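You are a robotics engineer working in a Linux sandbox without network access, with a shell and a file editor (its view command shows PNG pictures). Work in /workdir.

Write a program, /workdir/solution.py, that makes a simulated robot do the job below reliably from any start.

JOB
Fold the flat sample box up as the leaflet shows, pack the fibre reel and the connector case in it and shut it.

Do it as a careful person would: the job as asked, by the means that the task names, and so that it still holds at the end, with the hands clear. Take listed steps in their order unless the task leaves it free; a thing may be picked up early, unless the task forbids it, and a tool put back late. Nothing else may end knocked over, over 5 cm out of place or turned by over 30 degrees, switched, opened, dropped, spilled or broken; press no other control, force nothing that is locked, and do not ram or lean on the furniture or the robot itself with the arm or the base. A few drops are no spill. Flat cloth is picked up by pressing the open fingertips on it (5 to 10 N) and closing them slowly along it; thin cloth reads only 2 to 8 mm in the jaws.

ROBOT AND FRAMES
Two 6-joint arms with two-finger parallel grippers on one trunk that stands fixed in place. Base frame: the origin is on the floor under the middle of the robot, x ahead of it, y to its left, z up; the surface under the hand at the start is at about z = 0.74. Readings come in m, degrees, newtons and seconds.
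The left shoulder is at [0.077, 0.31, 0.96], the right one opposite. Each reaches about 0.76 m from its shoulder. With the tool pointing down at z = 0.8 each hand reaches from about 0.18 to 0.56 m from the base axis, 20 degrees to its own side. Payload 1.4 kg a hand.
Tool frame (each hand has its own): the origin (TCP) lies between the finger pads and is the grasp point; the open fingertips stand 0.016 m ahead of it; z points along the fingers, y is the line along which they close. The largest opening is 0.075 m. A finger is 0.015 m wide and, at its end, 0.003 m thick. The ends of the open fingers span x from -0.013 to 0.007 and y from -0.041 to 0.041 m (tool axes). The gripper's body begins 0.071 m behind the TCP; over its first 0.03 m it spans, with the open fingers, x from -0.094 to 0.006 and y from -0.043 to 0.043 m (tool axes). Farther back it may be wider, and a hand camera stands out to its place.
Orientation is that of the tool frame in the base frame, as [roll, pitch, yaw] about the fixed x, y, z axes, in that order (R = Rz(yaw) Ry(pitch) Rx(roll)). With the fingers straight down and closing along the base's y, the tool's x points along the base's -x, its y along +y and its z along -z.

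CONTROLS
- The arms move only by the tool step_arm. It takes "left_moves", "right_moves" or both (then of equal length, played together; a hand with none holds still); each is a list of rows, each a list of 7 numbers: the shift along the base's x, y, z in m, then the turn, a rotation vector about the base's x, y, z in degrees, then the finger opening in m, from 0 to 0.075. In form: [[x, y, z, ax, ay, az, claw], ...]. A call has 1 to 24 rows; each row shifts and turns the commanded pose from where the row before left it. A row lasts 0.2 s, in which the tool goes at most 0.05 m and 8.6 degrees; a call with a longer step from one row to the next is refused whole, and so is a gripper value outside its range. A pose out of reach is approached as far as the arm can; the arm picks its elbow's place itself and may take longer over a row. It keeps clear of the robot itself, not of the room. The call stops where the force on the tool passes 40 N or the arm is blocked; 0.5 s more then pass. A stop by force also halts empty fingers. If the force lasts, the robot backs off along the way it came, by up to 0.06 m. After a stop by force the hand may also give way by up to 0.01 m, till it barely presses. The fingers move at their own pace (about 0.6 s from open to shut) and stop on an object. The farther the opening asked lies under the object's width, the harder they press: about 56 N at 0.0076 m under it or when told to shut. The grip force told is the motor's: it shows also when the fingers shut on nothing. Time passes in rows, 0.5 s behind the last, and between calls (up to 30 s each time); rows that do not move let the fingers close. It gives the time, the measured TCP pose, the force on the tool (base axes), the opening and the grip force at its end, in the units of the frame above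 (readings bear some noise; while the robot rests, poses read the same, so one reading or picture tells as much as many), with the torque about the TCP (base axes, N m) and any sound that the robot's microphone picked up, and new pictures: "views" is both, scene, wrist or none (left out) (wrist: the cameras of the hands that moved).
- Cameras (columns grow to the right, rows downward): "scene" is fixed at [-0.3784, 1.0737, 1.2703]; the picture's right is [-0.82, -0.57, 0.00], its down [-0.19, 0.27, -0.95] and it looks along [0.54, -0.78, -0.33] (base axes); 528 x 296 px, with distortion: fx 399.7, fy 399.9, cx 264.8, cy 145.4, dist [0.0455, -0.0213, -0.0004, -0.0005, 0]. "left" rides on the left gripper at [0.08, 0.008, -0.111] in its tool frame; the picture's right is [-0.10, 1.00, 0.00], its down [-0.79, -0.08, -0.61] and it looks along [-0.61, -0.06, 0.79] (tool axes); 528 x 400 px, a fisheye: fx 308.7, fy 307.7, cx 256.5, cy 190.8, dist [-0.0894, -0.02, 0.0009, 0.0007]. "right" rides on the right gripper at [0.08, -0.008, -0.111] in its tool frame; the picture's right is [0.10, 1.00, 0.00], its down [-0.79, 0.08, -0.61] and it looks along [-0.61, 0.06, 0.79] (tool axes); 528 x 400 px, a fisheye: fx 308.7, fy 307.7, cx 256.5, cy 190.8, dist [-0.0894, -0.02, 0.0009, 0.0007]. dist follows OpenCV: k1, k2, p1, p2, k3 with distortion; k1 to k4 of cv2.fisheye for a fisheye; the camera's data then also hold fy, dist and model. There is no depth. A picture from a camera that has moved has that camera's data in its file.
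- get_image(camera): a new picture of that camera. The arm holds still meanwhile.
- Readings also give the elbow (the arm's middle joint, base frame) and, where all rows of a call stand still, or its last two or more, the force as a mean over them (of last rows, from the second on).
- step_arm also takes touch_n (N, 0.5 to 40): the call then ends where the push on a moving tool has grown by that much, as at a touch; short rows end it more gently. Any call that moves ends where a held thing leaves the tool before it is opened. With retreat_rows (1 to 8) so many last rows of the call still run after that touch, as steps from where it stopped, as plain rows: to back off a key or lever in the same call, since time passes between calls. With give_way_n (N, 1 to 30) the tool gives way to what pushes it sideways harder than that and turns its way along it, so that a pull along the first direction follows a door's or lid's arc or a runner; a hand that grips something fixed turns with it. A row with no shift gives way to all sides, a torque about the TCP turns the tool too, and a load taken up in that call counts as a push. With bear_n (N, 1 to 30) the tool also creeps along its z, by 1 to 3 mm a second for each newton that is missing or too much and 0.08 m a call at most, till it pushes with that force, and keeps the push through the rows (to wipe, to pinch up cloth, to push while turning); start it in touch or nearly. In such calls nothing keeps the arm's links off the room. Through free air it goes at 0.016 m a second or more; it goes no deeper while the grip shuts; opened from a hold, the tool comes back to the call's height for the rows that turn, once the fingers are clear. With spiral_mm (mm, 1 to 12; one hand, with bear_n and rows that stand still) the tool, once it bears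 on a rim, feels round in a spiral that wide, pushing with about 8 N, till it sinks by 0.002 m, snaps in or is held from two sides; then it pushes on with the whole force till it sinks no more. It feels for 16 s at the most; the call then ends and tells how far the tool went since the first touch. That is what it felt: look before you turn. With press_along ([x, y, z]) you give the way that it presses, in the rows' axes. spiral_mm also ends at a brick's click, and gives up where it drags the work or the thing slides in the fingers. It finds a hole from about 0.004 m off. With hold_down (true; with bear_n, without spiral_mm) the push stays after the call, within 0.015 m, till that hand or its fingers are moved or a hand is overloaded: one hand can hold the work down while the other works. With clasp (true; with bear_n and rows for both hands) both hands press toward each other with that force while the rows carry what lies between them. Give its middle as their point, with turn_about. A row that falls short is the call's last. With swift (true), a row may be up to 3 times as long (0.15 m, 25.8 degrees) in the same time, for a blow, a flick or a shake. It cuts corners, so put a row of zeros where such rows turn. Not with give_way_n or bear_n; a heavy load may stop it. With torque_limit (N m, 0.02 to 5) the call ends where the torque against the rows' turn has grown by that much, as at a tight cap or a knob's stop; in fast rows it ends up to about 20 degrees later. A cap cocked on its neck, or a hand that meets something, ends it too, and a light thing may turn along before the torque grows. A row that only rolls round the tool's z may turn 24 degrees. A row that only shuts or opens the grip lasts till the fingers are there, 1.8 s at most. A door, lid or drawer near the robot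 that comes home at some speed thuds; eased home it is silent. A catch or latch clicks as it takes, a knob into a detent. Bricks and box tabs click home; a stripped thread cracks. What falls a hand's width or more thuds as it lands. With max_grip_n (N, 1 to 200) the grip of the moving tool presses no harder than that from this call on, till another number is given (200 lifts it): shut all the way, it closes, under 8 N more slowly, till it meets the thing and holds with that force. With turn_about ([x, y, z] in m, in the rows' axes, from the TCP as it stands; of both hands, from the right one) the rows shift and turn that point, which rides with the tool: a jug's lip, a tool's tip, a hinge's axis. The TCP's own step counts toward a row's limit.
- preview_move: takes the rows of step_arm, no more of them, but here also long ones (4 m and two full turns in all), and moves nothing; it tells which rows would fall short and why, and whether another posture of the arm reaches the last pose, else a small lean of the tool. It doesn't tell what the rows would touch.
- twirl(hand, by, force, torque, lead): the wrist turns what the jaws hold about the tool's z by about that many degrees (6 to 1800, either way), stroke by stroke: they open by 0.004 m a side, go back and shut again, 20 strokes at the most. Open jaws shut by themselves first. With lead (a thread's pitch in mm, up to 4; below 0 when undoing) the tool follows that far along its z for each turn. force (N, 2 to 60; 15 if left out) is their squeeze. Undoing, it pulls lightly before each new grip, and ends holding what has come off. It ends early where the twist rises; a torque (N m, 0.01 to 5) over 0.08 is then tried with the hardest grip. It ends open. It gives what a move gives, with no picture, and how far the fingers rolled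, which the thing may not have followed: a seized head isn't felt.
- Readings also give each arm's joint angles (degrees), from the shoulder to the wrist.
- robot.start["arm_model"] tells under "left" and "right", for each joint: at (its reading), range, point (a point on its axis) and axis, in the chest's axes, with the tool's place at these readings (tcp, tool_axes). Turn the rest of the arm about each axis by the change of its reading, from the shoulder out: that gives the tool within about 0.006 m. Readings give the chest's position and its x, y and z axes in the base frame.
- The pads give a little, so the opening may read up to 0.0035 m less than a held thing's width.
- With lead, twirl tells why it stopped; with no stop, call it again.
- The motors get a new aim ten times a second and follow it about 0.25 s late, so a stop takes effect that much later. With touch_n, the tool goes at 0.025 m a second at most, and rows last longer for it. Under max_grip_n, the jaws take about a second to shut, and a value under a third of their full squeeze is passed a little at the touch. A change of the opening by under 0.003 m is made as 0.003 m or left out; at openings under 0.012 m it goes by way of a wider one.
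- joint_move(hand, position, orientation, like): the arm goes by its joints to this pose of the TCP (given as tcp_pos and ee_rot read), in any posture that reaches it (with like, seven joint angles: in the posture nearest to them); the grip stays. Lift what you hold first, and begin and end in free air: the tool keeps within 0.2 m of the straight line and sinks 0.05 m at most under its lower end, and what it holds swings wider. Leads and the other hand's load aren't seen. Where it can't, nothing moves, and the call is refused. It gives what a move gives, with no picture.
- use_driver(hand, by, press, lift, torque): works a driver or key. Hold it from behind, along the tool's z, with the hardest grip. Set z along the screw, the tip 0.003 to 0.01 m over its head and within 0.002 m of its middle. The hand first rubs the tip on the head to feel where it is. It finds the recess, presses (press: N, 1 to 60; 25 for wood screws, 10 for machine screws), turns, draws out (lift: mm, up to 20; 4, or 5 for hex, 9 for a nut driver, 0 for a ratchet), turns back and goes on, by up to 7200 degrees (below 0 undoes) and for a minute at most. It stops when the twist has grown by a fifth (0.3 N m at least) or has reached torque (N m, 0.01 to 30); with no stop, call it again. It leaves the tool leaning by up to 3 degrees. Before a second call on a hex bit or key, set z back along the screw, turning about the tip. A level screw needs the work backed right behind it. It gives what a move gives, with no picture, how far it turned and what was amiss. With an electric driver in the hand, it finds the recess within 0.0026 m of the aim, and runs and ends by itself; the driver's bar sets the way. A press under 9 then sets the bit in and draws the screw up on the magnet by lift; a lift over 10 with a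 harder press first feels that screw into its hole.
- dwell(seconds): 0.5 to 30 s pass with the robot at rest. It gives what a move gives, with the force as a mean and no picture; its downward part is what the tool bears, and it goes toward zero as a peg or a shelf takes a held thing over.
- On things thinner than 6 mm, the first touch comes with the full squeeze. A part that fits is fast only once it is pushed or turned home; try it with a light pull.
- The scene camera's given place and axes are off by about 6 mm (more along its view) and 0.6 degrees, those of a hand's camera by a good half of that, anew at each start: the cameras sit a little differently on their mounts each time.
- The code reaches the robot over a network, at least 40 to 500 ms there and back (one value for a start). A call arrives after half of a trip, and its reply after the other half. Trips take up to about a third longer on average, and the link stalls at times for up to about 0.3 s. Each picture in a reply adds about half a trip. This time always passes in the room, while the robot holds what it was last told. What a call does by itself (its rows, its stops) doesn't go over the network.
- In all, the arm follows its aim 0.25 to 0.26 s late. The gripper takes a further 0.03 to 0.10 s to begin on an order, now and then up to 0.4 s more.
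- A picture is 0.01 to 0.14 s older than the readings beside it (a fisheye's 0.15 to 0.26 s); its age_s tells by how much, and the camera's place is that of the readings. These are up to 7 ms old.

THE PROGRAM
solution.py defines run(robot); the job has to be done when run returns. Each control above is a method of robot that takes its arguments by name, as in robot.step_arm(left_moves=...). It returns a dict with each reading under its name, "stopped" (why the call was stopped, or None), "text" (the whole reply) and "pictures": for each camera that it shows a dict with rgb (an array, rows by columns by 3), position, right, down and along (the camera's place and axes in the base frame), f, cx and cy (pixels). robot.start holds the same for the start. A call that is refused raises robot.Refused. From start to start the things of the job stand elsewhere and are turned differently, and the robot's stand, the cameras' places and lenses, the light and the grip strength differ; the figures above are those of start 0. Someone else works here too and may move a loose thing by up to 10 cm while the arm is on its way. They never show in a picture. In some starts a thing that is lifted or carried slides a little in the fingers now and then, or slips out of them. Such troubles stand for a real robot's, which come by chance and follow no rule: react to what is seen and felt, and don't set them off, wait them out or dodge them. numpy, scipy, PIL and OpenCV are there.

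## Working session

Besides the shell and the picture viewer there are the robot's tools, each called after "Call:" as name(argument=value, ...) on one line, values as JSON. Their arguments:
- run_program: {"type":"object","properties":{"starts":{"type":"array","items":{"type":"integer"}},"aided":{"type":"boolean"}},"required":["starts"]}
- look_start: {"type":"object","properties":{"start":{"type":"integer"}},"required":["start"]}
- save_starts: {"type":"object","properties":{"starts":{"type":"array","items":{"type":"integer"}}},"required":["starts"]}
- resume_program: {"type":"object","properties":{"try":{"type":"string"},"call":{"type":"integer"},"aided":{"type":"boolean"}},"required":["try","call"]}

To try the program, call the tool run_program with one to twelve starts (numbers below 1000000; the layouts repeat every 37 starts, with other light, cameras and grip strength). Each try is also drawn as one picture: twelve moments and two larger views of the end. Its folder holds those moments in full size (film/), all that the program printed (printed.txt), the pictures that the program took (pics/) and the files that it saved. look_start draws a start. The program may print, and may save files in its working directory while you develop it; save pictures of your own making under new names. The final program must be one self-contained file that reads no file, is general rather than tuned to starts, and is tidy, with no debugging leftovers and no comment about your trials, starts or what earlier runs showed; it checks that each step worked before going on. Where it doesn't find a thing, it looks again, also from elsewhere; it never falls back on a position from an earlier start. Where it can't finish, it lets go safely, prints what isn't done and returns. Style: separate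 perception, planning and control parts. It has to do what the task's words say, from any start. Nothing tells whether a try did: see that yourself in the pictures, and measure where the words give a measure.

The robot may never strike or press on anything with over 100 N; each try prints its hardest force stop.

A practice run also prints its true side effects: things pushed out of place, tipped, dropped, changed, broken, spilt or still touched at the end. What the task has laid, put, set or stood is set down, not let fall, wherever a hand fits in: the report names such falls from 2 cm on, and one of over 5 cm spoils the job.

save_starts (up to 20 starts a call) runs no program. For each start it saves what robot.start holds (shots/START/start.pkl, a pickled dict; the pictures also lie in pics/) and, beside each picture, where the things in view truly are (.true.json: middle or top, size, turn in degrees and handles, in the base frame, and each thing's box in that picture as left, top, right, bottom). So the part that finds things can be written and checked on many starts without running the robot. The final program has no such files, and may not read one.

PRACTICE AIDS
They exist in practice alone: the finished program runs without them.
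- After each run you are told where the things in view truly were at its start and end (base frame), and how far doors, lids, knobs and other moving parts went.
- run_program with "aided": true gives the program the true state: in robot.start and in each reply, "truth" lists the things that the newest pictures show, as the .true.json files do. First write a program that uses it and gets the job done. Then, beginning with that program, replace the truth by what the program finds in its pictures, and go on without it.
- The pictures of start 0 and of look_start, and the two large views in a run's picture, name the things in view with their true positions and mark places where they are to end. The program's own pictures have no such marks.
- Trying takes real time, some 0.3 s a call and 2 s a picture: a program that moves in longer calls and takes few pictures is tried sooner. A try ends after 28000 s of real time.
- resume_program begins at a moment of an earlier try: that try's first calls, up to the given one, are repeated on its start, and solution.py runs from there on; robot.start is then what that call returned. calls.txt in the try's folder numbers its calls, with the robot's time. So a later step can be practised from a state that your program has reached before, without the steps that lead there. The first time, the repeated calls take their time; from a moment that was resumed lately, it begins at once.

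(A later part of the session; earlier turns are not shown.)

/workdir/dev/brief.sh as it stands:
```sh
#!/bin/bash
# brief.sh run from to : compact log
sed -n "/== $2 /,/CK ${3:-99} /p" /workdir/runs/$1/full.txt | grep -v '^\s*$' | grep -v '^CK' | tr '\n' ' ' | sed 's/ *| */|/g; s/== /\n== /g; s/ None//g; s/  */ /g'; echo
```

Call:
run_program(starts=[37,39,40,42,46,51], aided=true)

```text
start 37: the program ran to its end; ended at 492 s after 207 calls; force stops 0; side effects: none; picture: runs/092_start37/film.png
truly, at the start (base frame, m): flat sample box middle [0.424, 0.156, 0.741], turned 4.0 degrees; fibre reel middle [0.319, -0.264, 0.753], turned 81.0 degrees; flat sample box inside top [0.424, 0.157, 0.743], turned 4.0 degrees; connector case middle [0.451, -0.255, 0.752], turned -10.0 degrees; flat sample box left front ear middle [0.324, 0.048, 0.741], turned to -0.0 degrees (shut 90.0, open 0.0); flat sample box left side middle [0.316, 0.148, 0.741], turned to 0.0 degrees (shut 90.0, open 0.0); flat sample box front wall middle [0.431, 0.058, 0.741], turned to -0.0 degrees (shut 90.0, open 0.0); flat sample box wall top middle [0.433, 0.033, 0.741], turned to -0.0 degrees (shut 90.0, open 0.0); flat sample box inner wall middle [0.435, 0.008, 0.741], turned to 0.0 degrees (shut 90.0, open 0.0); flat sample box left back ear middle [0.309, 0.245, 0.741], turned to 0.0 degrees (shut 90.0, open 0.0); flat sample box back wall middle [0.417, 0.254, 0.741], turned to -0.0 degrees (shut 90.0, open 0.0); flat sample box right front ear middle [0.539, 0.064, 0.741], turned to -0.0 degrees (shut 90.0, open 0.0); flat sample box right side middle [0.532, 0.164, 0.741], turned to 0.0 degrees (shut 90.0, open 0.0); flat sample box left lid wing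 middle [0.312, 0.342, 0.741], turned to 0.0 degrees (shut 90.0, open 0.0); flat sample box right back ear middle [0.524, 0.261, 0.741], turned to 0.0 degrees (shut 90.0, open 0.0); leaflet middle [0.651, -0.016, 0.873], turned -94.0 degrees
truly, at the end (base frame, m): flat sample box middle [0.319, -0.031, 0.742], turned 0.0 degrees; fibre reel middle [0.29, -0.435, 0.753], turned 80.0 degrees; flat sample box inside top [0.319, -0.029, 0.743], turned 0.0 degrees; connector case middle [0.395, -0.434, 0.752], turned 1.0 degrees; flat sample box lid middle [0.318, 0.156, 0.766], turned to 20.2 degrees (shut 90.0, open 0.0); flat sample box lid flap middle [0.318, 0.239, 0.797], turned to 1.4 degrees (shut 90.0, open 0.0); flat sample box back wall middle [0.318, 0.068, 0.741], turned to -0.0 degrees (shut 90.0, open 0.0); flat sample box right back ear middle [0.414, 0.066, 0.762], turned to -18.0 degrees (shut 90.0, open 0.0); flat sample box right lid wing middle [0.416, 0.159, 0.767], turned to 0.0 degrees (shut 90.0, open 0.0); flat sample box left lid wing middle [0.22, 0.158, 0.767], turned to 0.1 degrees (shut 90.0, open 0.0); flat sample box left back ear middle [0.211, 0.066, 0.742], turned to 1.0 degrees (shut 90.0, open 0.0); flat sample box right side middle [0.407, -0.03, 0.763], turned to 86.8 degrees (shut 90.0, open 0.0); flat sample box left side middle [0.211, -0.031, 0.742], turned to 1.0 degrees (shut 90.0, open 0.0); flat sample box inner wall middle [0.32, -0.178, 0.742], turned to -0.0 degrees (shut 90.0, open 0.0); flat sample box front wall middle [0.319, -0.129, 0.742], turned to 0.0 degrees (shut 90.0, open 0.0); flat sample box right front ear middle [0.415, -0.129, 0.763], turned to -17.1 degrees (shut 90.0, open 0.0)
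truly, parts that move: flat sample box left front ear turns from 90 (shut) to 0 (open) degrees: -0 at the start, -0 to 0.1 on the way, 0 at the end; flat sample box left side turns from 90 (shut) to 0 (open) degrees: 0 at the start, 0 to 1.1 on the way, 1 at the end; flat sample box front wall turns from 90 (shut) to 0 (open) degrees: -0 at the start, -1.1 to 1.1 on the way, 0 at the end; flat sample box wall top turns from 90 (shut) to 0 (open) degrees: -0 at the start, -0 to 0.1 on the way, 0 at the end; flat sample box inner wall turns from 90 (shut) to 0 (open) degrees: 0 at the start, 0 to 0 on the way, -0 at the end; flat sample box left back ear turns from 90 (shut) to 0 (open) degrees: 0 at the start, 0 to 1.4 on the way, 1 at the end; flat sample box back wall turns from 90 (shut) to 0 (open) degrees: -0 at the start, -2.2 to 0.1 on the way, -0 at the end; flat sample box right front ear turns from 90 (shut) to 0 (open) degrees: -0 at the start, -38.8 to -0 on the way, -17.1 at the end
3:192 tures=job.lookout.pictures*(i==0);ck(job,str(i));brief=[f'{i}:{spy.n}']
                                               ~~~~~~~~~~~^^^^^
AssertionError: GAVE UP
 bad 0 real 620 cpu 49

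[207] end lid=20 flap=1 sL=1 beL=1 sR=87 feR=-17 beR=-18 [ 0.319 -0.031] 0.4 tilt 0

start 39: the program ran to its end; ended at 1678 s after 702 calls; force stops 0; side effects: none; picture: runs/092_start39/film.png
truly, at the start (base frame, m): flat sample box middle [0.377, 0.114, 0.741], turned -11.0 degrees; fibre reel middle [0.32, -0.181, 0.753], turned 161.0 degrees; flat sample box inside top [0.378, 0.116, 0.743], turned -11.0 degrees; connector case middle [0.568, -0.262, 0.752], turned -88.0 degrees; flat sample box back wall middle [0.396, 0.21, 0.741], turned to -0.0 degrees (shut 90.0, open 0.0); flat sample box left back ear middle [0.29, 0.23, 0.741], turned to 0.0 degrees (shut 90.0, open 0.0); flat sample box left side middle [0.271, 0.134, 0.741], turned to 0.0 degrees (shut 90.0, open 0.0); flat sample box right back ear middle [0.502, 0.189, 0.741], turned to 0.0 degrees (shut 90.0, open 0.0); flat sample box lid middle [0.413, 0.302, 0.741], turned to 0.0 degrees (shut 90.0, open 0.0); flat sample box right side middle [0.484, 0.093, 0.741], turned to 0.0 degrees (shut 90.0, open 0.0); flat sample box front wall middle [0.359, 0.017, 0.741], turned to -0.0 degrees (shut 90.0, open 0.0); flat sample box left lid wing middle [0.317, 0.323, 0.741], turned to 0.0 degrees (shut 90.0, open 0.0); flat sample box left front ear middle [0.252, 0.036, 0.741], turned to -0.0 degrees (shut 90.0, open 0.0); flat sample box wall top middle [0.354, -0.007, 0.741], turned to -0.0 degrees (shut 90.0, open 0.0); flat sample box right lid wing middle [0.51, 0.286, 0.741], turned to 0.0 degrees (shut 90.0, open 0.0); flat sample box inner wall middle [0.349, -0.031, 0.741], turned to 0.0 degrees (shut 90.0, open 0.0)
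truly, at the end (base frame, m): flat sample box middle [0.392, -0.038, 0.741], turned 21.0 degrees; flat sample box wall top middle [0.418, -0.107, 0.785], turned to 79.0 degrees (shut 90.0, open 0.0); flat sample box front wall middle [0.419, -0.11, 0.763], turned to 89.4 degrees (shut 90.0, open 0.0); flat sample box lid flap middle [0.415, -0.099, 0.772], turned to 87.9 degrees (shut 90.0, open 0.0); flat sample box inner wall middle [0.417, -0.103, 0.765], turned to 99.9 degrees (shut 90.0, open 0.0); flat sample box left side middle [0.311, -0.069, 0.763], turned to 90.8 degrees (shut 90.0, open 0.0); flat sample box left lid wing middle [0.316, -0.063, 0.771], turned to 97.0 degrees (shut 90.0, open 0.0); flat sample box lid middle [0.39, -0.032, 0.787], turned to 91.2 degrees (shut 90.0, open 0.0); flat sample box back wall middle [0.365, 0.034, 0.763], turned to 87.0 degrees (shut 90.0, open 0.0); flat sample box right lid wing middle [0.466, -0.006, 0.77], turned to 96.1 degrees (shut 90.0, open 0.0); flat sample box right side middle [0.473, -0.008, 0.763], turned to 91.0 degrees (shut 90.0, open 0.0)
truly, parts that move: flat sample box back wall turns from 90 (shut) to 0 (open) degrees: -0 at the start, -2.7 to 90.7 on the way, 87 at the end; flat sample box left back ear turns from 90 (shut) to 0 (open) degrees: 0 at the start, -68.8 to 165.9 on the way, 90.8 at the end; flat sample box left side turns from 90 (shut) to 0 (open) degrees: 0 at the start, 0 to 158.3 on the way, 90.8 at the end; flat sample box right back ear turns from 90 (shut) to 0 (open) degrees: 0 at the start, -31.8 to 167.7 on the way, 91.1 at the end; flat sample box lid turns from 90 (shut) to 0 (open) degrees: 0 at the start, 0 to 92 on the way, 91.2 at the end; flat sample box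 right side turns from 90 (shut) to 0 (open) degrees: 0 at the start, 0 to 147.9 on the way, 91 at the end; flat sample box front wall turns from 90 (shut) to 0 (open) degrees: -0 at the start, -0.2 to 91.3 on the way, 89.4 at the end; flat sample box left lid wing turns from 90 (shut) to 0 (open) degrees: 0 at the start, 0 to 172 on the way, 97 at the end
15:694 bad 0 real 2006 cpu 112

[702] end fr=89 rim=79 in=100 bk=87 lid=91 flap=88 sL=91 feL=90 beL=91 wL=97 sR=91 feR=90 beR=91 wR=96 [ 0.392 -0.038] 20.5 tilt 0

start 40: the program ran to its end; ended at 1964 s after 745 calls; force stops 1, the hardest at 40 N; side effects: none; picture: runs/092_start40/film.png
truly, at the start (base frame, m): flat sample box middle [0.349, 0.071, 0.741], turned 168.0 degrees; fibre reel middle [0.336, -0.325, 0.753], turned -23.0 degrees; flat sample box inside top [0.349, 0.069, 0.743], turned 168.0 degrees; connector case middle [0.425, -0.292, 0.752], turned -67.0 degrees; flat sample box right back ear middle [0.224, -0.003, 0.741], turned to 0.0 degrees (shut 90.0, open 0.0); flat sample box right side middle [0.243, 0.093, 0.741], turned to 0.0 degrees (shut 90.0, open 0.0); flat sample box back wall middle [0.329, -0.025, 0.741], turned to -0.0 degrees (shut 90.0, open 0.0); flat sample box lid flap middle [0.292, -0.203, 0.741], turned to 0.0 degrees (shut 90.0, open 0.0); flat sample box right lid wing middle [0.213, -0.099, 0.741], turned to 0.0 degrees (shut 90.0, open 0.0); flat sample box right front ear middle [0.264, 0.191, 0.741], turned to -0.0 degrees (shut 90.0, open 0.0); flat sample box lid middle [0.31, -0.116, 0.741], turned to 0.0 degrees (shut 90.0, open 0.0); flat sample box front wall middle [0.369, 0.167, 0.741], turned to -0.0 degrees (shut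 90.0, open 0.0); flat sample box left lid wing middle [0.406, -0.139, 0.741], turned to 0.0 degrees (shut 90.0, open 0.0); flat sample box left back ear middle [0.435, -0.047, 0.741], turned to 0.0 degrees (shut 90.0, open 0.0); flat sample box wall top middle [0.374, 0.191, 0.741], turned to -0.0 degrees (shut 90.0, open 0.0); flat sample box left side middle [0.455, 0.049, 0.741], turned to 0.0 degrees (shut 90.0, open 0.0)
truly, at the end (base frame, m): flat sample box middle [0.364, 0.055, 0.741], turned -180.0 degrees; fibre reel middle [0.364, 0.079, 0.756], turned -174.0 degrees; flat sample box inside top [0.364, 0.053, 0.743], turned -180.0 degrees; connector case middle [0.364, 0.021, 0.755], turned 0.0 degrees; flat sample box wall top middle [0.364, 0.128, 0.785], turned to 83.3 degrees (shut 90.0, open 0.0); flat sample box front wall middle [0.364, 0.132, 0.763], turned to 89.4 degrees (shut 90.0, open 0.0); flat sample box lid flap middle [0.364, 0.12, 0.774], turned to 88.5 degrees (shut 90.0, open 0.0); flat sample box inner wall middle [0.364, 0.125, 0.764], turned to 95.7 degrees (shut 90.0, open 0.0); flat sample box right lid wing middle [0.284, 0.051, 0.772], turned to 98.0 degrees (shut 90.0, open 0.0); flat sample box right side middle [0.278, 0.055, 0.763], turned to 91.7 degrees (shut 90.0, open 0.0); flat sample box lid middle [0.364, 0.048, 0.788], turned to 90.4 degrees (shut 90.0, open 0.0); flat sample box left lid wing middle [0.443, 0.052, 0.772], turned to 99.2 degrees (shut 90.0, open 0.0); flat sample box right back ear middle [0.303, -0.017, 0.762], turned to 92.5 degrees (shut 90.0, open 0.0); flat sample box back wall middle [0.364, -0.023, 0.763], turned to 87.0 degrees (shut 90.0, open 0.0); flat sample box left side middle [0.45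, 0.055, 0.763], turned to 90.7 degrees (shut 90.0, open 0.0); flat sample box left back ear middle [0.426, -0.017, 0.763], turned to 92.1 degrees (shut 90.0, open 0.0)
truly, parts that move: flat sample box right back ear turns from 90 (shut) to 0 (open) degrees: 0 at the start, -70.7 to 170.7 on the way, 92.5 at the end; flat sample box right side turns from 90 (shut) to 0 (open) degrees: 0 at the start, 0 to 158.4 on the way, 91.7 at the end; flat sample box back wall turns from 90 (shut) to 0 (open) degrees: -0 at the start, -2.7 to 91 on the way, 87 at the end; flat sample box lid flap turns from 90 (shut) to 0 (open) degrees: 0 at the start, 0 to 137.7 on the way, 88.5 at the end; flat sample box right lid wing turns from 90 (shut) to 0 (open) degrees: 0 at the start, 0 to 172 on the way, 98 at the end; flat sample box right front ear turns from 90 (shut) to 0 (open) degrees: -0 at the start, -68.7 to 162.3 on the way, 89.6 at the end; flat sample box lid turns from 90 (shut) to 0 (open) degrees: 0 at the start, 0 to 91.7 on the way, 90.4 at the end; flat sample box front wall turns from 90 (shut) to 0 (open) degrees: -0 at the start, -1.4 to 90.7 on the way, 89.4 at the end
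15:737 bad 1 real 2325 cpu 174

[745] end fr=89 rim=83 in=96 bk=87 lid=90 flap=88 sL=91 feL=90 beL=92 wL=99 sR=92 feR=90 beR=92 wR=98 [0.364 0.055] 180.0 tilt 0

start 42: the program ran to its end; ended at 1787 s after 696 calls; force stops 0; side effects: none; picture: runs/092_start42/film.png
truly, at the start (base frame, m): flat sample box middle [0.509, 0.138, 0.741], turned 16.0 degrees; fibre reel middle [0.385, -0.124, 0.753], turned 158.0 degrees; flat sample box inside top [0.509, 0.14, 0.743], turned 16.0 degrees; connector case middle [0.48, -0.218, 0.752], turned -79.0 degrees; flat sample box lid flap middle [0.434, 0.408, 0.741], turned to 0.0 degrees (shut 90.0, open 0.0); flat sample box left lid wing middle [0.362, 0.299, 0.741], turned to 0.0 degrees (shut 90.0, open 0.0); flat sample box lid middle [0.457, 0.322, 0.741], turned to 0.0 degrees (shut 90.0, open 0.0); flat sample box right lid wing middle [0.551, 0.352, 0.741], turned to 0.0 degrees (shut 90.0, open 0.0); flat sample box left back ear middle [0.379, 0.203, 0.741], turned to 0.0 degrees (shut 90.0, open 0.0); flat sample box back wall middle [0.483, 0.233, 0.741], turned to -0.0 degrees (shut 90.0, open 0.0); flat sample box right back ear middle [0.587, 0.261, 0.741], turned to 0.0 degrees (shut 90.0, open 0.0)
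truly, at the end (base frame, m): flat sample box wall top middle [0.446, -0.102, 0.785], turned to 78.2 degrees (shut 90.0, open 0.0); flat sample box front wall middle [0.447, -0.106, 0.763], turned to 89.5 degrees (shut 90.0, open 0.0); flat sample box inner wall middle [0.445, -0.099, 0.765], turned to 100.6 degrees (shut 90.0, open 0.0); flat sample box lid flap middle [0.443, -0.095, 0.766], turned to 86.8 degrees (shut 90.0, open 0.0); flat sample box left side middle [0.339, -0.065, 0.763], turned to 91.4 degrees (shut 90.0, open 0.0); flat sample box left lid wing middle [0.343, -0.059, 0.768], turned to 96.7 degrees (shut 90.0, open 0.0); flat sample box back wall middle [0.391, 0.038, 0.763], turned to 87.6 degrees (shut 90.0, open 0.0); flat sample box lid middle [0.417, -0.028, 0.784], turned to 92.9 degrees (shut 90.0, open 0.0)
truly, parts that move: flat sample box lid flap turns from 90 (shut) to 0 (open) degrees: 0 at the start, 0 to 126.7 on the way, 86.8 at the end; flat sample box left lid wing turns from 90 (shut) to 0 (open) degrees: 0 at the start, 0 to 168.5 on the way, 96.7 at the end; flat sample box lid turns from 90 (shut) to 0 (open) degrees: 0 at the start, 0 to 92.9 on the way, 92.9 at the end; flat sample box right lid wing turns from 90 (shut) to 0 (open) degrees: 0 at the start, 0 to 172 on the way, 99.1 at the end; flat sample box left back ear turns from 90 (shut) to 0 (open) degrees: 0 at the start, -51.3 to 170.5 on the way, 94 at the end; flat sample box back wall turns from 90 (shut) to 0 (open) degrees: -0 at the start, -4.7 to 90.9 on the way, 87.6 at the end; flat sample box right back ear turns from 90 (shut) to 0 (open) degrees: 0 at the start, -31.8 to 168.8 on the way, 94.5 at the end; flat sample box left side turns from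 90 (shut) to 0 (open) degrees: 0 at the start, 0 to 153 on the way, 91.4 at the end
15:688 bad 0 real 2075 cpu 114

[696] end fr=90 rim=78 in=101 bk=88 lid=93 flap=87 sL=91 feL=90 beL=94 wL=97 sR=92 feR=90 beR=94 wR=99 [ 0.419 -0.034] 21.2 tilt 0

start 46: the program ran to its end; ended at 1755 s after 729 calls; force stops 0; side effects: none; picture: runs/092_start46/film.png
truly, at the start (base frame, m): flat sample box middle [0.511, 0.176, 0.741], turned 168.0 degrees; fibre reel middle [0.597, -0.164, 0.753], turned -137.0 degrees; flat sample box inside top [0.511, 0.174, 0.743], turned 168.0 degrees; connector case middle [0.399, -0.227, 0.752], turned -126.0 degrees; flat sample box right front ear middle [0.426, 0.296, 0.741], turned to -0.0 degrees (shut 90.0, open 0.0); flat sample box inner wall middle [0.542, 0.32, 0.741], turned to 0.0 degrees (shut 90.0, open 0.0); flat sample box wall top middle [0.537, 0.297, 0.741], turned to -0.0 degrees (shut 90.0, open 0.0); flat sample box front wall middle [0.531, 0.272, 0.741], turned to -0.0 degrees (shut 90.0, open 0.0); flat sample box right side middle [0.405, 0.198, 0.741], turned to 0.0 degrees (shut 90.0, open 0.0)
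truly, at the end (base frame, m): flat sample box middle [0.381, 0.05, 0.741], turned -179.0 degrees; fibre reel middle [0.343, 0.046, 0.756], turned 74.0 degrees; flat sample box inside top [0.381, 0.048, 0.743], turned -179.0 degrees; connector case middle [0.419, 0.05, 0.755], turned -89.0 degrees; flat sample box wall top middle [0.38, 0.123, 0.785], turned to 79.8 degrees (shut 90.0, open 0.0); flat sample box front wall middle [0.38, 0.126, 0.763], turned to 89.4 degrees (shut 90.0, open 0.0); flat sample box inner wall middle [0.38, 0.119, 0.765], turned to 99.1 degrees (shut 90.0, open 0.0); flat sample box lid flap middle [0.38, 0.115, 0.762], turned to 85.2 degrees (shut 90.0, open 0.0); flat sample box right side middle [0.295, 0.049, 0.763], turned to 91.7 degrees (shut 90.0, open 0.0); flat sample box right lid wing middle [0.301, 0.044, 0.766], turned to 98.0 degrees (shut 90.0, open 0.0); flat sample box lid middle [0.381, 0.043, 0.782], turned to 94.5 degrees (shut 90.0, open 0.0); flat sample box right back ear middle [0.32, -0.022, 0.762], turned to 93.9 degrees (shut 90.0, open 0.0); flat sample box back wall middle [0.382, -0.028, 0.763], turned to 87.6 degrees (shut 90.0, open 0.0); flat sample box left lid wing middle [0.461, 0.046, 0.766], turned to 98.4 degrees (shut 90.0, open 0.0); flat sample box left side middle [0.467, 0.05, 0.763], turned to 89.8 degrees (shut 90.0, open 0.0); flat sample box left back ear middle [0.444, -0.022, 0.763], turned to 92.9 degrees (shut 90.0, open 0.0)
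truly, parts that move: flat sample box right front ear turns from 90 (shut) to 0 (open) degrees: -0 at the start, -75.6 to 157.4 on the way, 89.6 at the end; flat sample box inner wall turns from 90 (shut) to 0 (open) degrees: 0 at the start, 0 to 109.3 on the way, 99.1 at the end; flat sample box wall top turns from 90 (shut) to 0 (open) degrees: -0 at the start, -0.2 to 97.2 on the way, 79.8 at the end; flat sample box front wall turns from 90 (shut) to 0 (open) degrees: -0 at the start, -0 to 90.8 on the way, 89.4 at the end; flat sample box right side turns from 90 (shut) to 0 (open) degrees: 0 at the start, 0 to 159.9 on the way, 91.7 at the end; flat sample box lid flap turns from 90 (shut) to 0 (open) degrees: 0 at the start, 0 to 121.9 on the way, 85.2 at the end; flat sample box right lid wing turns from 90 (shut) to 0 (open) degrees: 0 at the start, 0 to 172 on the way, 98 at the end; flat sample box back wall turns from 90 (shut) to 0 (open) degrees: -0 at the start, -2.1 to 90.9 on the way, 87.6 at the end
15:721 bad 1 real 2106 cpu 137

[729] end fr=89 rim=80 in=99 bk=88 lid=94 flap=85 sL=90 feL=90 beL=93 wL=98 sR=92 feR=90 beR=94 wR=98 [0.381 0.05 ] -179.4 tilt 0

start 51: the program ran to its end; ended at 2121 s after 757 calls; force stops 0; side effects: none; picture: runs/092_start51/film.png
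truly, at the start (base frame, m): flat sample box middle [0.501, 0.236, 0.741], turned -156.0 degrees; fibre reel middle [0.53, -0.121, 0.753], turned -45.0 degrees; flat sample box inside top [0.502, 0.235, 0.743], turned -156.0 degrees; connector case middle [0.71, -0.162, 0.752], turned -61.0 degrees; flat sample box right side middle [0.403, 0.192, 0.741], turned to 0.0 degrees (shut 90.0, open 0.0); flat sample box right front ear middle [0.362, 0.283, 0.741], turned to -0.0 degrees (shut 90.0, open 0.0); flat sample box right back ear middle [0.443, 0.103, 0.741], turned to 0.0 degrees (shut 90.0, open 0.0); flat sample box front wall middle [0.461, 0.326, 0.741], turned to -0.0 degrees (shut 90.0, open 0.0); flat sample box wall top middle [0.451, 0.349, 0.741], turned to -0.0 degrees (shut 90.0, open 0.0); flat sample box back wall middle [0.542, 0.147, 0.741], turned to -0.0 degrees (shut 90.0, open 0.0); flat sample box inner wall middle [0.441, 0.371, 0.741], turned to 0.0 degrees (shut 90.0, open 0.0); flat sample box right lid wing middle [0.491, 0.019, 0.741], turned to 0.0 degrees (shut 90.0, open 0.0); flat sample box lid middle [0.58, 0.062, 0.741], turned to 0.0 degrees (shut 90.0, open 0.0); flat sample box left side middle [0.6, 0.281, 0.741], turned to 0.0 degrees (shut 90.0, open 0.0); flat sample box left front ear middle [0.559, 0.372, 0.741], turned to -0.0 degrees (shut 90.0, open 0.0); flat sample box left back ear middle [0.64, 0.192, 0.741], turned to 0.0 degrees (shut 90.0, open 0.0)
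truly, at the end (base frame, m): flat sample box middle [0.4, -0.018, 0.741], turned 179.0 degrees; fibre reel middle [0.401, 0.011, 0.756], turned -136.0 degrees; flat sample box inside top [0.399, -0.02, 0.743], turned 179.0 degrees; connector case middle [0.398, -0.053, 0.755], turned -2.0 degrees; flat sample box right back ear middle [0.336, -0.089, 0.762], turned to 92.0 degrees (shut 90.0, open 0.0); flat sample box back wall middle [0.398, -0.096, 0.763], turned to 87.0 degrees (shut 90.0, open 0.0); flat sample box wall top middle [0.401, 0.055, 0.785], turned to 79.7 degrees (shut 90.0, open 0.0); flat sample box left back ear middle [0.46, -0.093, 0.763], turned to 90.6 degrees (shut 90.0, open 0.0); flat sample box front wall middle [0.401, 0.059, 0.763], turned to 89.4 degrees (shut 90.0, open 0.0); flat sample box inner wall middle [0.401, 0.051, 0.765], turned to 99.2 degrees (shut 90.0, open 0.0); flat sample box lid flap middle [0.401, 0.047, 0.772], turned to 88.1 degrees (shut 90.0, open 0.0); flat sample box lid middle [0.399, -0.025, 0.787], turned to 91.0 degrees (shut 90.0, open 0.0); flat sample box right lid wing middle [0.32, -0.02, 0.771], turned to 98.5 degrees (shut 90.0, open 0.0); flat sample box right side middle [0.314, -0.016, 0.763], turned to 91.8 degrees (shut 90.0, open 0.0); flat sample box left lid wing middle [0.479, -0.024, 0.771], turned to 98.0 degrees (shut 90.0, open 0.0); flat sample box left side middle [0.486, -0.02, 0.763], turned to 89.7 degrees (shut 90.0, open 0.0)
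truly, parts that move: flat sample box right side turns from 90 (shut) to 0 (open) degrees: 0 at the start, 0 to 148.2 on the way, 91.8 at the end; flat sample box right front ear turns from 90 (shut) to 0 (open) degrees: -0 at the start, -32.8 to 162.6 on the way, 89.6 at the end; flat sample box right back ear turns from 90 (shut) to 0 (open) degrees: 0 at the start, -32.8 to 172 on the way, 92 at the end; flat sample box front wall turns from 90 (shut) to 0 (open) degrees: -0 at the start, -0 to 90.6 on the way, 89.4 at the end; flat sample box wall top turns from 90 (shut) to 0 (open) degrees: -0 at the start, -0.1 to 97 on the way, 79.7 at the end; flat sample box back wall turns from 90 (shut) to 0 (open) degrees: -0 at the start, -2.9 to 90.8 on the way, 87 at the end; flat sample box inner wall turns from 90 (shut) to 0 (open) degrees: 0 at the start, 0 to 108.6 on the way, 99.2 at the end; flat sample box right lid wing turns from 90 (shut) to 0 (open) degrees: 0 at the start, -0.2 to 171.4 on the way, 98.5 at the end
15:749 bad 0 real 2411 cpu 135

[757] end fr=89 rim=80 in=99 bk=87 lid=91 flap=88 sL=90 feL=90 beL=91 wL=98 sR=92 feR=90 beR=92 wR=98 [ 0.4   -0.018] 178.8 tilt 0
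```

```bash
cd /workdir; cp -r src old/bk/src_092 2>/dev/null; dev/brief.sh 092_start37 2 | cut -c1-4000; grep -h -A1 "Trouble\|!!" runs/092_start{39,40,42,46,51}/full.txt | cut -c1-300
```

```text
== 2 loosening the lid position 14 Slide:['l']->[ 0.39 -0.18],4|fit 87|[72] [ 0.397 -0.138] 2 err 3,-2,0.4 plan lid 18 Prise:l(-90,-1,0)@[ 0.36 -0.02] Hold:r@[ 0.36 -0.04]z[-0.1 0.2]|land [-8.6 -1. ] [-1.9 -1.5]|7,6,-1=7|17,17,-2=17|26,25,-2=26|fit 93 82 2|[88] lid=7 [ 0.397 -0.138] 2 err -3,1,0.2 position 21|plan lid 18 Lift:l(-90,45,0)@[ 0.35 -0.02] Hold:r@[ 0.36 -0.04]z[-0.1 0.2]|24,25,-1,10=27|45,45,-0,7=46|60,60,-1,7=62|fit 87 80 2|[102] lid=25 [ 0.397 -0.138] 2 err -3,1,0.1 
== 3 raising a side position 9 Slide:['l', 'r']->[ 0.26 -0.1 ],-23|fit 86|[114] lid=21 [ 0.274 -0.12 ] -18 err 2,-0,-0.0 plan ('side', 1) 14 Pinch:r(90,35,17)@[ 0.35 -0.18] Hold:l@[0.32 0.03]z[-0.1 -0.2]|fit 88 89 1|[119] lid=13 [ 0.273 -0.119] -18 err -1,-4,-0.2 =0+0|=0+0|22=54+0|22=102+0|fit 86 84 8|fit 86 79 3|[136] lid=18+5 sR=51-7 feR=0+5 [ 0.281 -0.115] -18 err 4,-3,0.1 position 18|plan ('side', 1) 15 Sweep:r(90,22,18)@[ 0.36 -0.18] Hold:l@[ 0.3 -0.08]z[-0.2 -0.6]|58,63,-2,10=54+1|80,95,0,9=79+1|112,103,-0,7=86+1|120,109,-1,8=91+1|126,114,-1,10=95+1|131,141,5,13=109+1|158,159,-17,10=83+1|fit 81 70 1|[154] lid=19+4 sR=57+3 beR=-8 [ 0.276 -0.112] -24 err 1,-3,0.4 position 11 Carry:r->[0.32 0.02],-0|wall 411|fit 79|[167] lid=20+3 sR=56 beR=-7+6 [ 0.313 -0.029] 0 err -0,-1,-0.7 plan ('side', 1) 11 Sweep:r(-90,22,-18)@[ 0.4 -0.07] Hold:l@[0.31 0.01]z[ 0.1 -0.1]|70,69,-2,10=70+1|86,89,-2,10=87+1|106,119,1,10=116+1|136,136,1,8=134+1|153,141,1,8=138+1|158,148,-0,11=143+1|165,153,-1,14=145+1|168,158,0,17=147+1|168,160,1,20=148+1|168,163,1,21=150+1|fit 82 70 1|[192] lid=20+3 sR=87 feR=-17-3 beR=-18-3 [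 0.314 -0.029] 0 err 2,-1,-0.0 
== 4 raising a side position -997|plan ('side', -1) -1000|Trouble in raising a side: the hands cannot get at the side. fit 77|[201] lid=20+3 sR=87 feR=-17-4 beR=-18-3 [ 0.314 -0.029] 0 err 2,-0,0.2 position -997|plan ('side', -1) -1000|Trouble in raising a side: the hands cannot get at the side. fit 77|[207] lid=20+3 sR=87 feR=-17-4 beR=-18-3 [ 0.314 -0.029] 0 err 2,-1,-0.0 position -997|plan ('side', -1) -1000|Trouble in raising a side: the hands cannot get at the side. Traceback (most recent call last): File "/workdir/dev/e4.py", line 52, in go print(f'\n
== {i} {n}');watch_for(f);assert job.attempt(n,f),'GAVE UP';print();job.lookout.pictures=job.lookout.pictures*(i==0);ck(job,str(i));brief=[f'{i}:{spy.n}'] ~~~~~~~~~~~^^^^^ AssertionError: GAVE UP 
plan front 13 Roll:l(-90,14,0)@[0.34 0.02] Hold:r@[ 0.32 -0.1 ]z[-0.1  0.4] None | 57,57,-2,10=43+13+18 | 89,93,-1,11=80+12+17 | 117,128,2,10=91+17+21 | 152,155,1,7=91+39+25 | 179,180,-1,4=91+61+25 | 185,185,-1,4=91+67+24 |   !! 425 stopped in row 8 (left hand): the force on the tool passed its limi
[10.9  1.5],292=90+98+54 | [1.7 1.4],91=90+71+109 |   ~~ 429 heard click, click
--
plan ('wing', 1) 15 Sweep:l(90,33,0)@[0.36 0.04] Hold:r@[ 0.41 -0.01]z[-0.2  0.6] None |   !! 454 None ['left row 11 (row 11: the arm would meet the other arm; short by 0.009 m and 5.0 degrees)']
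64,76,1,10=65 | 93,97,2,8=87 | 114,113,-1,6=106 | 130,129,-1,7=125 | 146,148,-0,7=147 | 165,164,-1,6=165 | 172,172,-1,7=172 | 
--
[589] fr=89-3 rim=81 in=98 lid=18 flap=38 sR=92 beR=98 wR=98 sL=89 beL=92 wL=98 [0.433 0.16 ] 159 err -2,0,0.7 Trouble in creasing the flap: the flap springs back.
```

View /workdir/runs/092_start39/film.png

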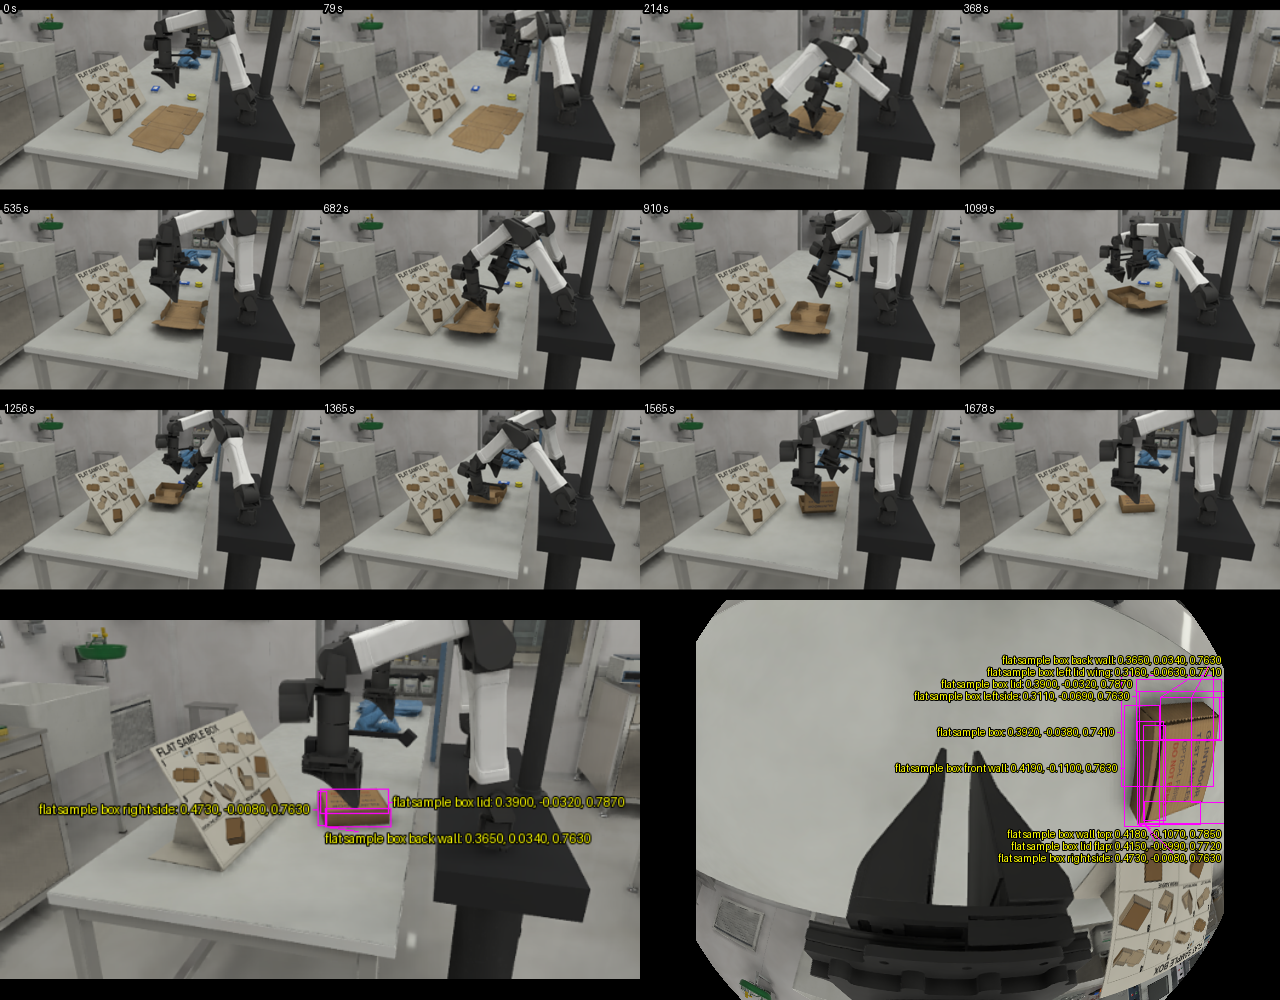

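```bash
cd /workdir && cat src/64_steps.py
```

```text
GOOD = 0.012            # worth of a plan that needs no bettering


class Plan:
    """A stroke of one hand, with the hold that the other hand keeps meanwhile."""

    def __init__(self, worth=-1.0, stroke=None, hold=None):
        self.worth, self.stroke, self.hold = worth, stroke, hold
        self.rock = self.horn = None

    def spring(self, box):
        """Tell the holds on the lid how far it stands off the table until they press it."""
        for hold in (self.rock, self.hold):
            local = apply(inv(box.rocked().pose @ box.motions["lid"]), hold.spot) if hold else (0, 0)
            if local[1] > LID_Y:
                hold.sprung = box.on("lid", *local[:2]) - hold.spot
        return self


class Tactics:
    """Plans the steps of the folding: which hand does what, and where the box has to lie for it."""

    def __init__(self, planner):
        self.planner = planner

    def together(self, box, strokes, touched, spots, press, slack, present=None, hands=HANDS, held=("lid",)):
        """The best stroke and hold, by either hand; `slack` is how far aside the hold may be."""
        planner, best = self.planner, Plan()
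        spots = [spot for spot in spots if planner.room.inside(spot) > 0.02]

        def cost(stroke, hold):
            return 0.3 * max(0, abs(apply(inv(stroke.crease), hold.spot)[1]) - slack)

        for hand in hands:
            firsts = planner.ranked(hand, strokes(hand), box, touched)[:8]
            if firsts and 1.3 * firsts[0][0] > best.worth and firsts[0][0] > -0.02 and spots:
                seconds = planner.ranked(other(hand), Hold.options(other(hand), spots, press), box, held)[:30]
                if present and present.hand != hand:
                    seconds += [(worth + 0.004, *rest) for worth, *rest in planner.ranked(other(hand), [present], box, held)]
                best = max(best, Plan(*planner.best_pair(firsts, seconds, cost)), key=lambda plan: plan.worth)
        return best

    def level_stroke(self, way, box, name, touched, slack, present, spots=None, press=15.0, hands=HANDS, **details):
        length, width, alongs, levers, asides = FOLDS[kind(name)]
        spots = spots or [apply(box.crease(name, aside), (lever, 0, CARD / 2)) for lever in levers for aside in asides]

        def strokes(hand):
            return [option for along in alongs
                    for option in way.options(hand, box.crease(name, along), length, CREASE_MOMENT * width, **details)]

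        return self.together(box, strokes, touched, spots, press, slack, present, hands)

    def prise(self, box, name, present=None):
        plan = self.level_stroke(Prise, box, name, ["lid", "flap"], 0.015, present, press=14)
        if plan.stroke and self.planner.room.inside(apply(plan.stroke.crease, (-plan.stroke.length, 0, 0))) < 0.025:
            return Plan()
        return plan

    def lift(self, box, name, present=None):
        return self.level_stroke(Lift, box, name, ["lid", "flap"], 0.05, present)

    def pinch(self, box, name, present=None):
        """A pinch. A panel of the floor is first raised off the table by a press on the lid.
        The front wall is taken by the inner wall, and the floor is held while it is turned up."""
        length, _, alongs, levers, asides = FOLDS[kind(name)]
        panel, root, touched = ("inner", 0.0498, ["rim", "inner"]) if name == "front" else (name, 0, [])
        rocks = PANELS[name][0] == "floor"
        lying = box.sagged().rocked() if rocks else box

        def strokes(hand):
            return [option for along in alongs for option in Pinch.options(
                hand, box.crease(panel, along), length - root,
                start=box.angle(panel), root=root, rocking=lying.pose @ inv(box.pose))]

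        if not rocks:
            return max((Plan(*self.planner.ranked(hand, strokes(hand), box, [name, "lid"])[0][:2]) for hand in HANDS),
                       key=lambda plan: plan.worth)
        hands = ["right" if box.pose[1, 1] > 0 else "left"]
        spots = [lying.on("lid", x, y) for x in (-0.04, 0, 0.04) for y in (0.16, 0.19)]
        plan = self.together(box, strokes, [name] + touched, spots, 6, 1.0, None, hands)
        plan.rock, plan.hold = plan.hold, None
        if plan.stroke and root:
            hand, spots = plan.rock.hand, [box.point(x, y) for x in asides for y in (-0.01, 0.02)]
            beside = self.planner.reach(plan.stroke.hand, plan.stroke.keys()[3:], box, [name] + touched)
            worth, plan.hold, _ = self.planner.ranked(hand, Hold.options(hand, spots, 12), box, ["lid"], beside)[0]
            plan.worth = min(plan.worth, worth + 0.004)
        return plan.spring(box)

    @staticmethod
    def laid(box, name):
        """The box as it lies when the parent of a panel is pressed onto the table."""
        return box.sagged().rocked() if PANELS[name][0] == "lid" else box

    def sweep(self, box, name, present=None):
        touched = [name] + [child for child, panel in PANELS.items() if panel[0] == name]
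        return self.level_stroke(Sweep, self.laid(box, name), name, touched, 0.09, present).spring(box)

    def roll(self, box, name, present=None):
        spots = [box.point(x, y) for x in (-0.035, 0, 0.035) for y in (0.03, 0.05)]
        touched = ["front", "rim", "inner", ("front ear", 1), ("front ear", -1)]
        return self.level_stroke(Roll, box, name, touched, 0.06, present, spots, 12)

    def lid_strokes(self, way, hand, box):
        _, width, alongs, _, _ = FOLDS["back"]
        length = WALL + 0.005 if way is Raise else 0.085
        return [option for along in alongs for option in way.options(
            hand, box.crease("back", along), length, CREASE_MOMENT * width, box=box)]

    def raise_back(self, box, name, present=None):
        spots = [box.point(x, y) for x in (-0.035, 0, 0.035) for y in (-0.015, 0.01)]
        return self.together(box.folded({"back": 90, "lid": 35}), lambda hand: self.lid_strokes(Raise, hand, box),
                             BACK_PARTS + SIDES, spots, 13, 0.09, present, held=[])

    def shut(self, box, name, present=None):
        planner, hand = self.planner, "left" if box.pose[1, 1] > 0 else "right"
        if box.angle("back") < 20:
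            box = box.folded({"back": 35, "lid": 32})
        horns = [option for along in (0, -0.025, 0.025) for option in Shoehorn.options(other(hand), box.crease("back", along))]
        worth, stroke, horn = planner.best_pair(
            planner.ranked(hand, self.lid_strokes(Shut, hand, box), box, BACK_PARTS + SIDES)[:10],
            planner.ranked(other(hand), horns, box, FRONT_PARTS + BACK_PARTS)[:10],
            lambda a, b: 0.15 * norm(a.crease[:3, 3] - b.crease[:3, 3]) + 0.05 * abs(apply(inv(box.pose), b.crease[:3, 3])[0]))
        plan = Plan(max(worth, -1), stroke, horn and horn.hold())
        plan.horn = horn
        return plan

    def tuck(self, box, name, present=None):
        crease = box.folded({("side", name[1]): 85}).crease(name, -0.012 * name[1])
        spots = [box.point(x, y) for x in (-0.04, 0.04) for y in [-0.04, 0.04] + [-0.145] * (box.angle("front") < 5)]
        spots += [box.point(x, 0.1) for x in (-0.04, 0.04) if box.angle("back") < 5]
        return self.together(box, lambda hand: Tuck.options(hand, crease, 0.04, CREASE_MOMENT * 0.038),
                             [name, ("side", name[1])], spots, 12, 1.0, present)

    def worth(self, box, steps, enough):
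        """The worth of the poorest of some steps (planning method, panel), if it is above `enough`."""
        least = 1.0
        for method, name in steps:
            least = min(least, method(box, name).worth)
            if least <= enough:
                break
        return least

    def clearance(self, box):
        """How far the box keeps from the leaflet and the robot."""
        points = np.pad(box.corners(), ((0, 0), (0, 1)))
        gaps = [self.planner.room.leaflet_gap(points), gap_to_block(points, *BODY_BLOCKS[1])]
        high = points[points[:, 2] > TABLE_Z + 0.03]
        gaps += [gap_to_block(high, BODY_BLOCKS[0][0] - 0.03 * UP, BODY_BLOCKS[0][1])] if len(high) else []
        return min(gaps)

    def room_for(self, box):
        """How far the box keeps from all things around and from falling off the table."""
        room, corners = self.planner.room, box.corners()
        gaps = [self.clearance(box), room.inside(box.middle()) - 0.03, room.inside(box.outline("floor")).min() + 0.045]
        return min(gaps + [item.gap_to_outline(corners) for item in self.planner.items.values()])

    def way_to(self, box, pose):
        """Poses of the box on its way to another pose."""
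        middle = frame(apply(inv(box.pose), box.middle()) * (1, 1, 0))
        count = int(max(norm(pose[:3, 3] - box.pose[:3, 3]) / 0.02,
                        np.degrees(abs(wrap(heading(pose) - heading(box.pose)))) / 5)) + 2
        return [blend(box.pose @ middle, pose @ middle, t) @ inv(middle) for t in np.linspace(0, 1, count)]

    @staticmethod
    def walls(box):
        """The walls by which the box can be taken."""
        walls = [("side", s) for s in (1, -1) if 35 < box.angle(("side", s)) < 110]
        return walls + ["front"] * box.rolled()

    def mover(self, box, pose):
        """The best way to bring the box to a pose: by a standing wall if there is one, else by dragging."""
        planner, poses = self.planner, self.way_to(box, pose)
        walls = self.walls(box)
        clear = min(self.room_for(box.at(on_way)) for on_way in poses)
        if clear < min(0.012, self.room_for(box) - 0.003):
            return -1.0, None
        if walls:
            ranking = [self.carries(hand, [option for wall in walls for option in Carry.options(hand, box, wall, poses)], box)[0]
                       for hand in HANDS]
            return max(ranking, key=lambda entry: entry[0])[:2]
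        turning = abs(wrap(heading(pose) - heading(box.pose))) > 0.02
        spots = [(0, 0.05), (0, 0), (0, 0.095)]
        if turning:
            spots = list(product((-0.104, 0.104), [-0.1, 0.098] + [0.2] * (box.angle("lid") < 3)))
        paths = [np.array([apply(on_way, (*spot, CARD)) for on_way in poses]) for spot in spots]
        paths = [path for path in paths if planner.room.inside(path).min() > 0.02]
        left, right = (planner.ranked(hand, Drag.options(hand, paths), box)[:25] for hand in HANDS)
        if turning:
            worth, *drags = planner.best_pair(left, right, lambda a, b: 0.05 * max(0, 0.3 - norm(a.spot - b.spot)))
        else:
            worth, *drags = max(left + right, key=lambda entry: entry[0], default=(-1, None))[:2]
        return max(worth, -1), Slide(poses, *drags)

    def carries(self, hand, options, box):
        """Rank grips on the walls; a wall that hangs over the table's edge is better left alone."""
        options = list(options)
        for option in options:
            option.cost += 0.3 * max(0, 0.015 - self.planner.room.inside(option.goal(box.pose).pose[:3, 3]))
        return self.planner.ranked(hand, options, box, SIDES + ["front", "rim", "inner"])

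    def square(self, box, name, present=None):
        """A grip on a wall that sets it upright."""
        ranking = [self.carries(hand, Carry.options(hand, box, name, [box.pose]), box)[0] for hand in HANDS]
        return Plan(*max(ranking, key=lambda entry: entry[0])[:2])

    def detour(self, box, pose, stops):
        """The first of two moves that bring the box to a pose by way of one of some stops, and the ease of both."""
        def length(start, end):
            return norm(end[:3, 3] - start[:3, 3]) + 0.1 * abs(wrap(heading(end) - heading(start)))

        for stop in sorted(stops, key=lambda stop: length(box.pose, stop) + length(stop, pose))[:60]:
            onward = self.mover(box.at(stop), pose)[0]
            ease, move = self.mover(box, stop) if onward > 0 else (-1, None)
            if ease > 0:
                return min(ease, onward), move
        return -1.0, None

    def place_for(self, box, steps, focus, detours=5):
        """How well the box can lie for some steps, and the move that brings it there (None to stay).
        Where no near place will do, it may take a second move."""
        best, yaw = (self.worth(box, steps, -1) + 0.003 + min(0, self.room_for(box) - 0.01), None), heading(box.pose)

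        def effort(pose):
            x, y, _ = apply(pose, (*focus, 0))
            return (0.01 * norm(pose[:3, 3] - box.pose[:3, 3]) + 0.02 * np.hypot(x - 0.38, 0.5 * (y - 0.02))
                    + 0.005 * abs(np.sin(heading(pose))) + 0.002 * (not self.walls(box) and abs(wrap(heading(pose) - yaw)) > 0.02))

        for far, turns, enough in ((False, range(-3, 4), GOOD), (True, range(-7, 9), 0.004)):
            if far and (best[0] > -0.002 or not detours):
                break
            yaws = [np.pi * (round(yaw / np.pi) + each / 8) for each in turns]
            if not self.walls(box):
                yaws = [yaw] + [each for each in yaws if abs(each - yaw) > 0.15]
            poses = [on_table(x, y, each) @ frame((-focus[0], -focus[1], 0))
                     for each in yaws for x in np.arange(0.26, 0.52, 0.03) for y in np.arange(-0.26 if far else -0.12, 0.24, 0.07)]
            stops = [pose for pose in poses if far and self.room_for(box.at(pose)) > 0.012]
            for pose in sorted(stops if far else poses, key=effort):
                if best[0] > enough - effort(pose):
                    break
                room = self.room_for(box.at(pose))
                loss = effort(pose) + 0.3 * max(0, 0.03 - room)
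                worth = self.worth(box.at(pose), steps, best[0] + loss) - loss if room > 0.012 else -1
                if worth > max(best[0], -0.004 if far else -1):
                    ease, move = self.mover(box, pose)
                    if far and ease < 0 and detours:
                        (ease, move), detours = self.detour(box, pose, stops), detours - 1
                    best = max(best, (min(worth, ease + 0.004), move), key=lambda entry: entry[0])
        return best

    def transfer(self, box, item, targets):
        """The best way to bring an item to one of some (pose, cost) targets."""
        planner, ranking = self.planner, []
        for hand in HANDS:
            grasps = [Transfer(hand, item, grasp, item.pose, cost) for grasp, cost in Transfer.grasps(item)]
            grasps = [entry[1] for entry in planner.ranked(hand, grasps, box, [item.name])[:8] if entry[0] > -0.03]
            options = [Transfer(hand, item, each.grasp, target, each.cost + cost) for each in grasps for target, cost in targets]
            ranking += planner.ranked(hand, options, box, [item.name])
        best, tried = Plan(-0.05), []
        vias = [None] + [box.point(*(0.17 * rz(angle)[:2, 0]), 0) for angle in range(0, 360, 45)]
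        for worth, move, _ in sorted(ranking, key=lambda entry: -entry[0]):
            rotation = (move.target @ move.grasp)[:3, :3]
            if worth > best.worth + 0.004 and len(tried) < 10 and all(norm(rotation - each) > 0.5 for each in tried):
                tried.append(rotation)
                for via in vias:
                    cost, way = self.carrying_way(box, move, via, worth - best.worth - 0.001)
                    if way:
                        best, move.way = Plan(worth - cost, move), way
        return best

    def places_in(self, box, item):
        """Where an item may lie in the box: along one of its walls, and opposite to what is in it already."""
        spots = np.array([(0.036, 0.002), (-0.036, 0.002), (0, 0.032), (0, -0.029)])
        for packed in self.planner.packed.values():
            spots = [max([*spots, *product((-0.045, 0.045), (-0.03, 0.033))], key=lambda spot: min(
                packed.gap(np.array([(*spot, 0.012, 0.027)])), 0.008) - 0.1 * norm(spot))]
        return [(box.pose @ frame((x, y, CARD), rz(angle)), 0.002 * (x == 0)) for x, y in spots
                for angle in (range(0, 360, 30) if item.name == "reel" else (90, 270) if x else (0, 180))]

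    def pack(self, box, name, present=None):
        """The way of an item into a box whose lid does not stand between them."""
        item = self.planner.items[name]
        x, y, _ = apply(inv(box.pose), item.pose[:3, 3])
        return Plan() if y > 0.8 * abs(x) else self.transfer(box, item, self.places_in(box, item))

    def draw_near(self, item):
        """The best way to slide an item toward the right shoulder by a press on its top; None if there is none."""
        planner, options = self.planner, []
        toward = np.degrees(np.arctan2(-0.3 - item.pose[1, 3], 0.06 - item.pose[0, 3]))
        ends = [apply(item.pose, (x * item.size[0], 0, item.size[2])) for x in ((-0.25, 0.25) if item.name == "case" else (0,))]
        for swerve, length in product((0, 30, -30, 60, -60), (0.12, 0.08)):
            shift = length * rz(toward + swerve)[:, 0]
            loads = np.concatenate([item.balls(frame(share * shift) @ item.pose) for share in np.linspace(0.2, 1, 5)])
            gaps = [each.gap(loads) for each in planner.items.values() if each is not item]
            if min(gaps + [planner.box.gap(loads), planner.room.inside(item.pose[:3, 3] + shift) - 0.05]) > 0.01:
                options += [Drag("right", max(ends, key=lambda end: end @ shift) + np.outer((0, 1), shift), tilted(toward, angle, toward + camera),
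                                 0.0001 * (angle + abs(swerve)) - 0.1 * length)
                            for angle, camera in product((10, 25, 35, 43), (0, 90, -90, 180))]
        return next((drag for worth, drag, _ in planner.ranked("right", options, None, [item.name]) if worth > -0.03), None)

    def carrying_way(self, box, move, via, limit):
        """Poses on which an item is carried as low as can be, and their cost; no poses if that passes a limit."""
        planner, item, model = self.planner, move.item, self.planner.rig.model(move.hand)
        ends = [item.pose[:3, 3] * (1, 1, 0), move.target[:3, 3] * (1, 1, 0)]
        points = spread_out(np.array(ends[:1] + [via * (1, 1, 0)] + ends[1:] if via is not None else ends), 0.015)
        poses = [frame(point + TABLE_Z * UP, blend(item.pose, move.target, min(t, 1))[:3, :3])
                 for point, t in zip(points, np.linspace(0, 1.6, len(points)))]

        def clear(pose, height):
            q = model.joints(move.goal(pose, 0, height).pose)
            if joint_room(q) < 1:
                return False
            hand, load = model.hull(q, item.size[1]), item.balls(frame(height * UP) @ pose)
            gaps = [planner.leeway(hand, hand, box, [item.name]), box.gap(load), planner.room.leaflet_gap(load)]
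            gaps += [each.gap(carried(inv(box.pose), load)) for each in planner.packed.values()]
            return min(gaps + [each.gap(load) for each in planner.items.values() if each is not item]) > 0.004

        heights, cost = [], 0.0 if via is None else 0.002
        for pose in poses[::-1]:
            heights.append(next((height for height in (0.014, 0.04, 0.056, 0.09) if clear(pose, height)), 9))
            cost += 0.02 * max(0, heights[-1] - 0.056) + 0.002 * (planner.room.inside(pose[:3, 3]) < 0.02)
            if cost > limit:
                return cost, []
        heights = maximum_filter1d(heights[::-1], 5)
        joints = [model.joints(move.goal(pose, 0, height).pose) for pose, height in zip(poses, heights)]
        if min(map(joint_room, joints)) < 0.5 or abs(np.diff(joints, axis=0)).max() > 1.0:
            return cost, []
        return cost, [frame(height * UP) @ pose for pose, height in zip(poses, heights)]
```

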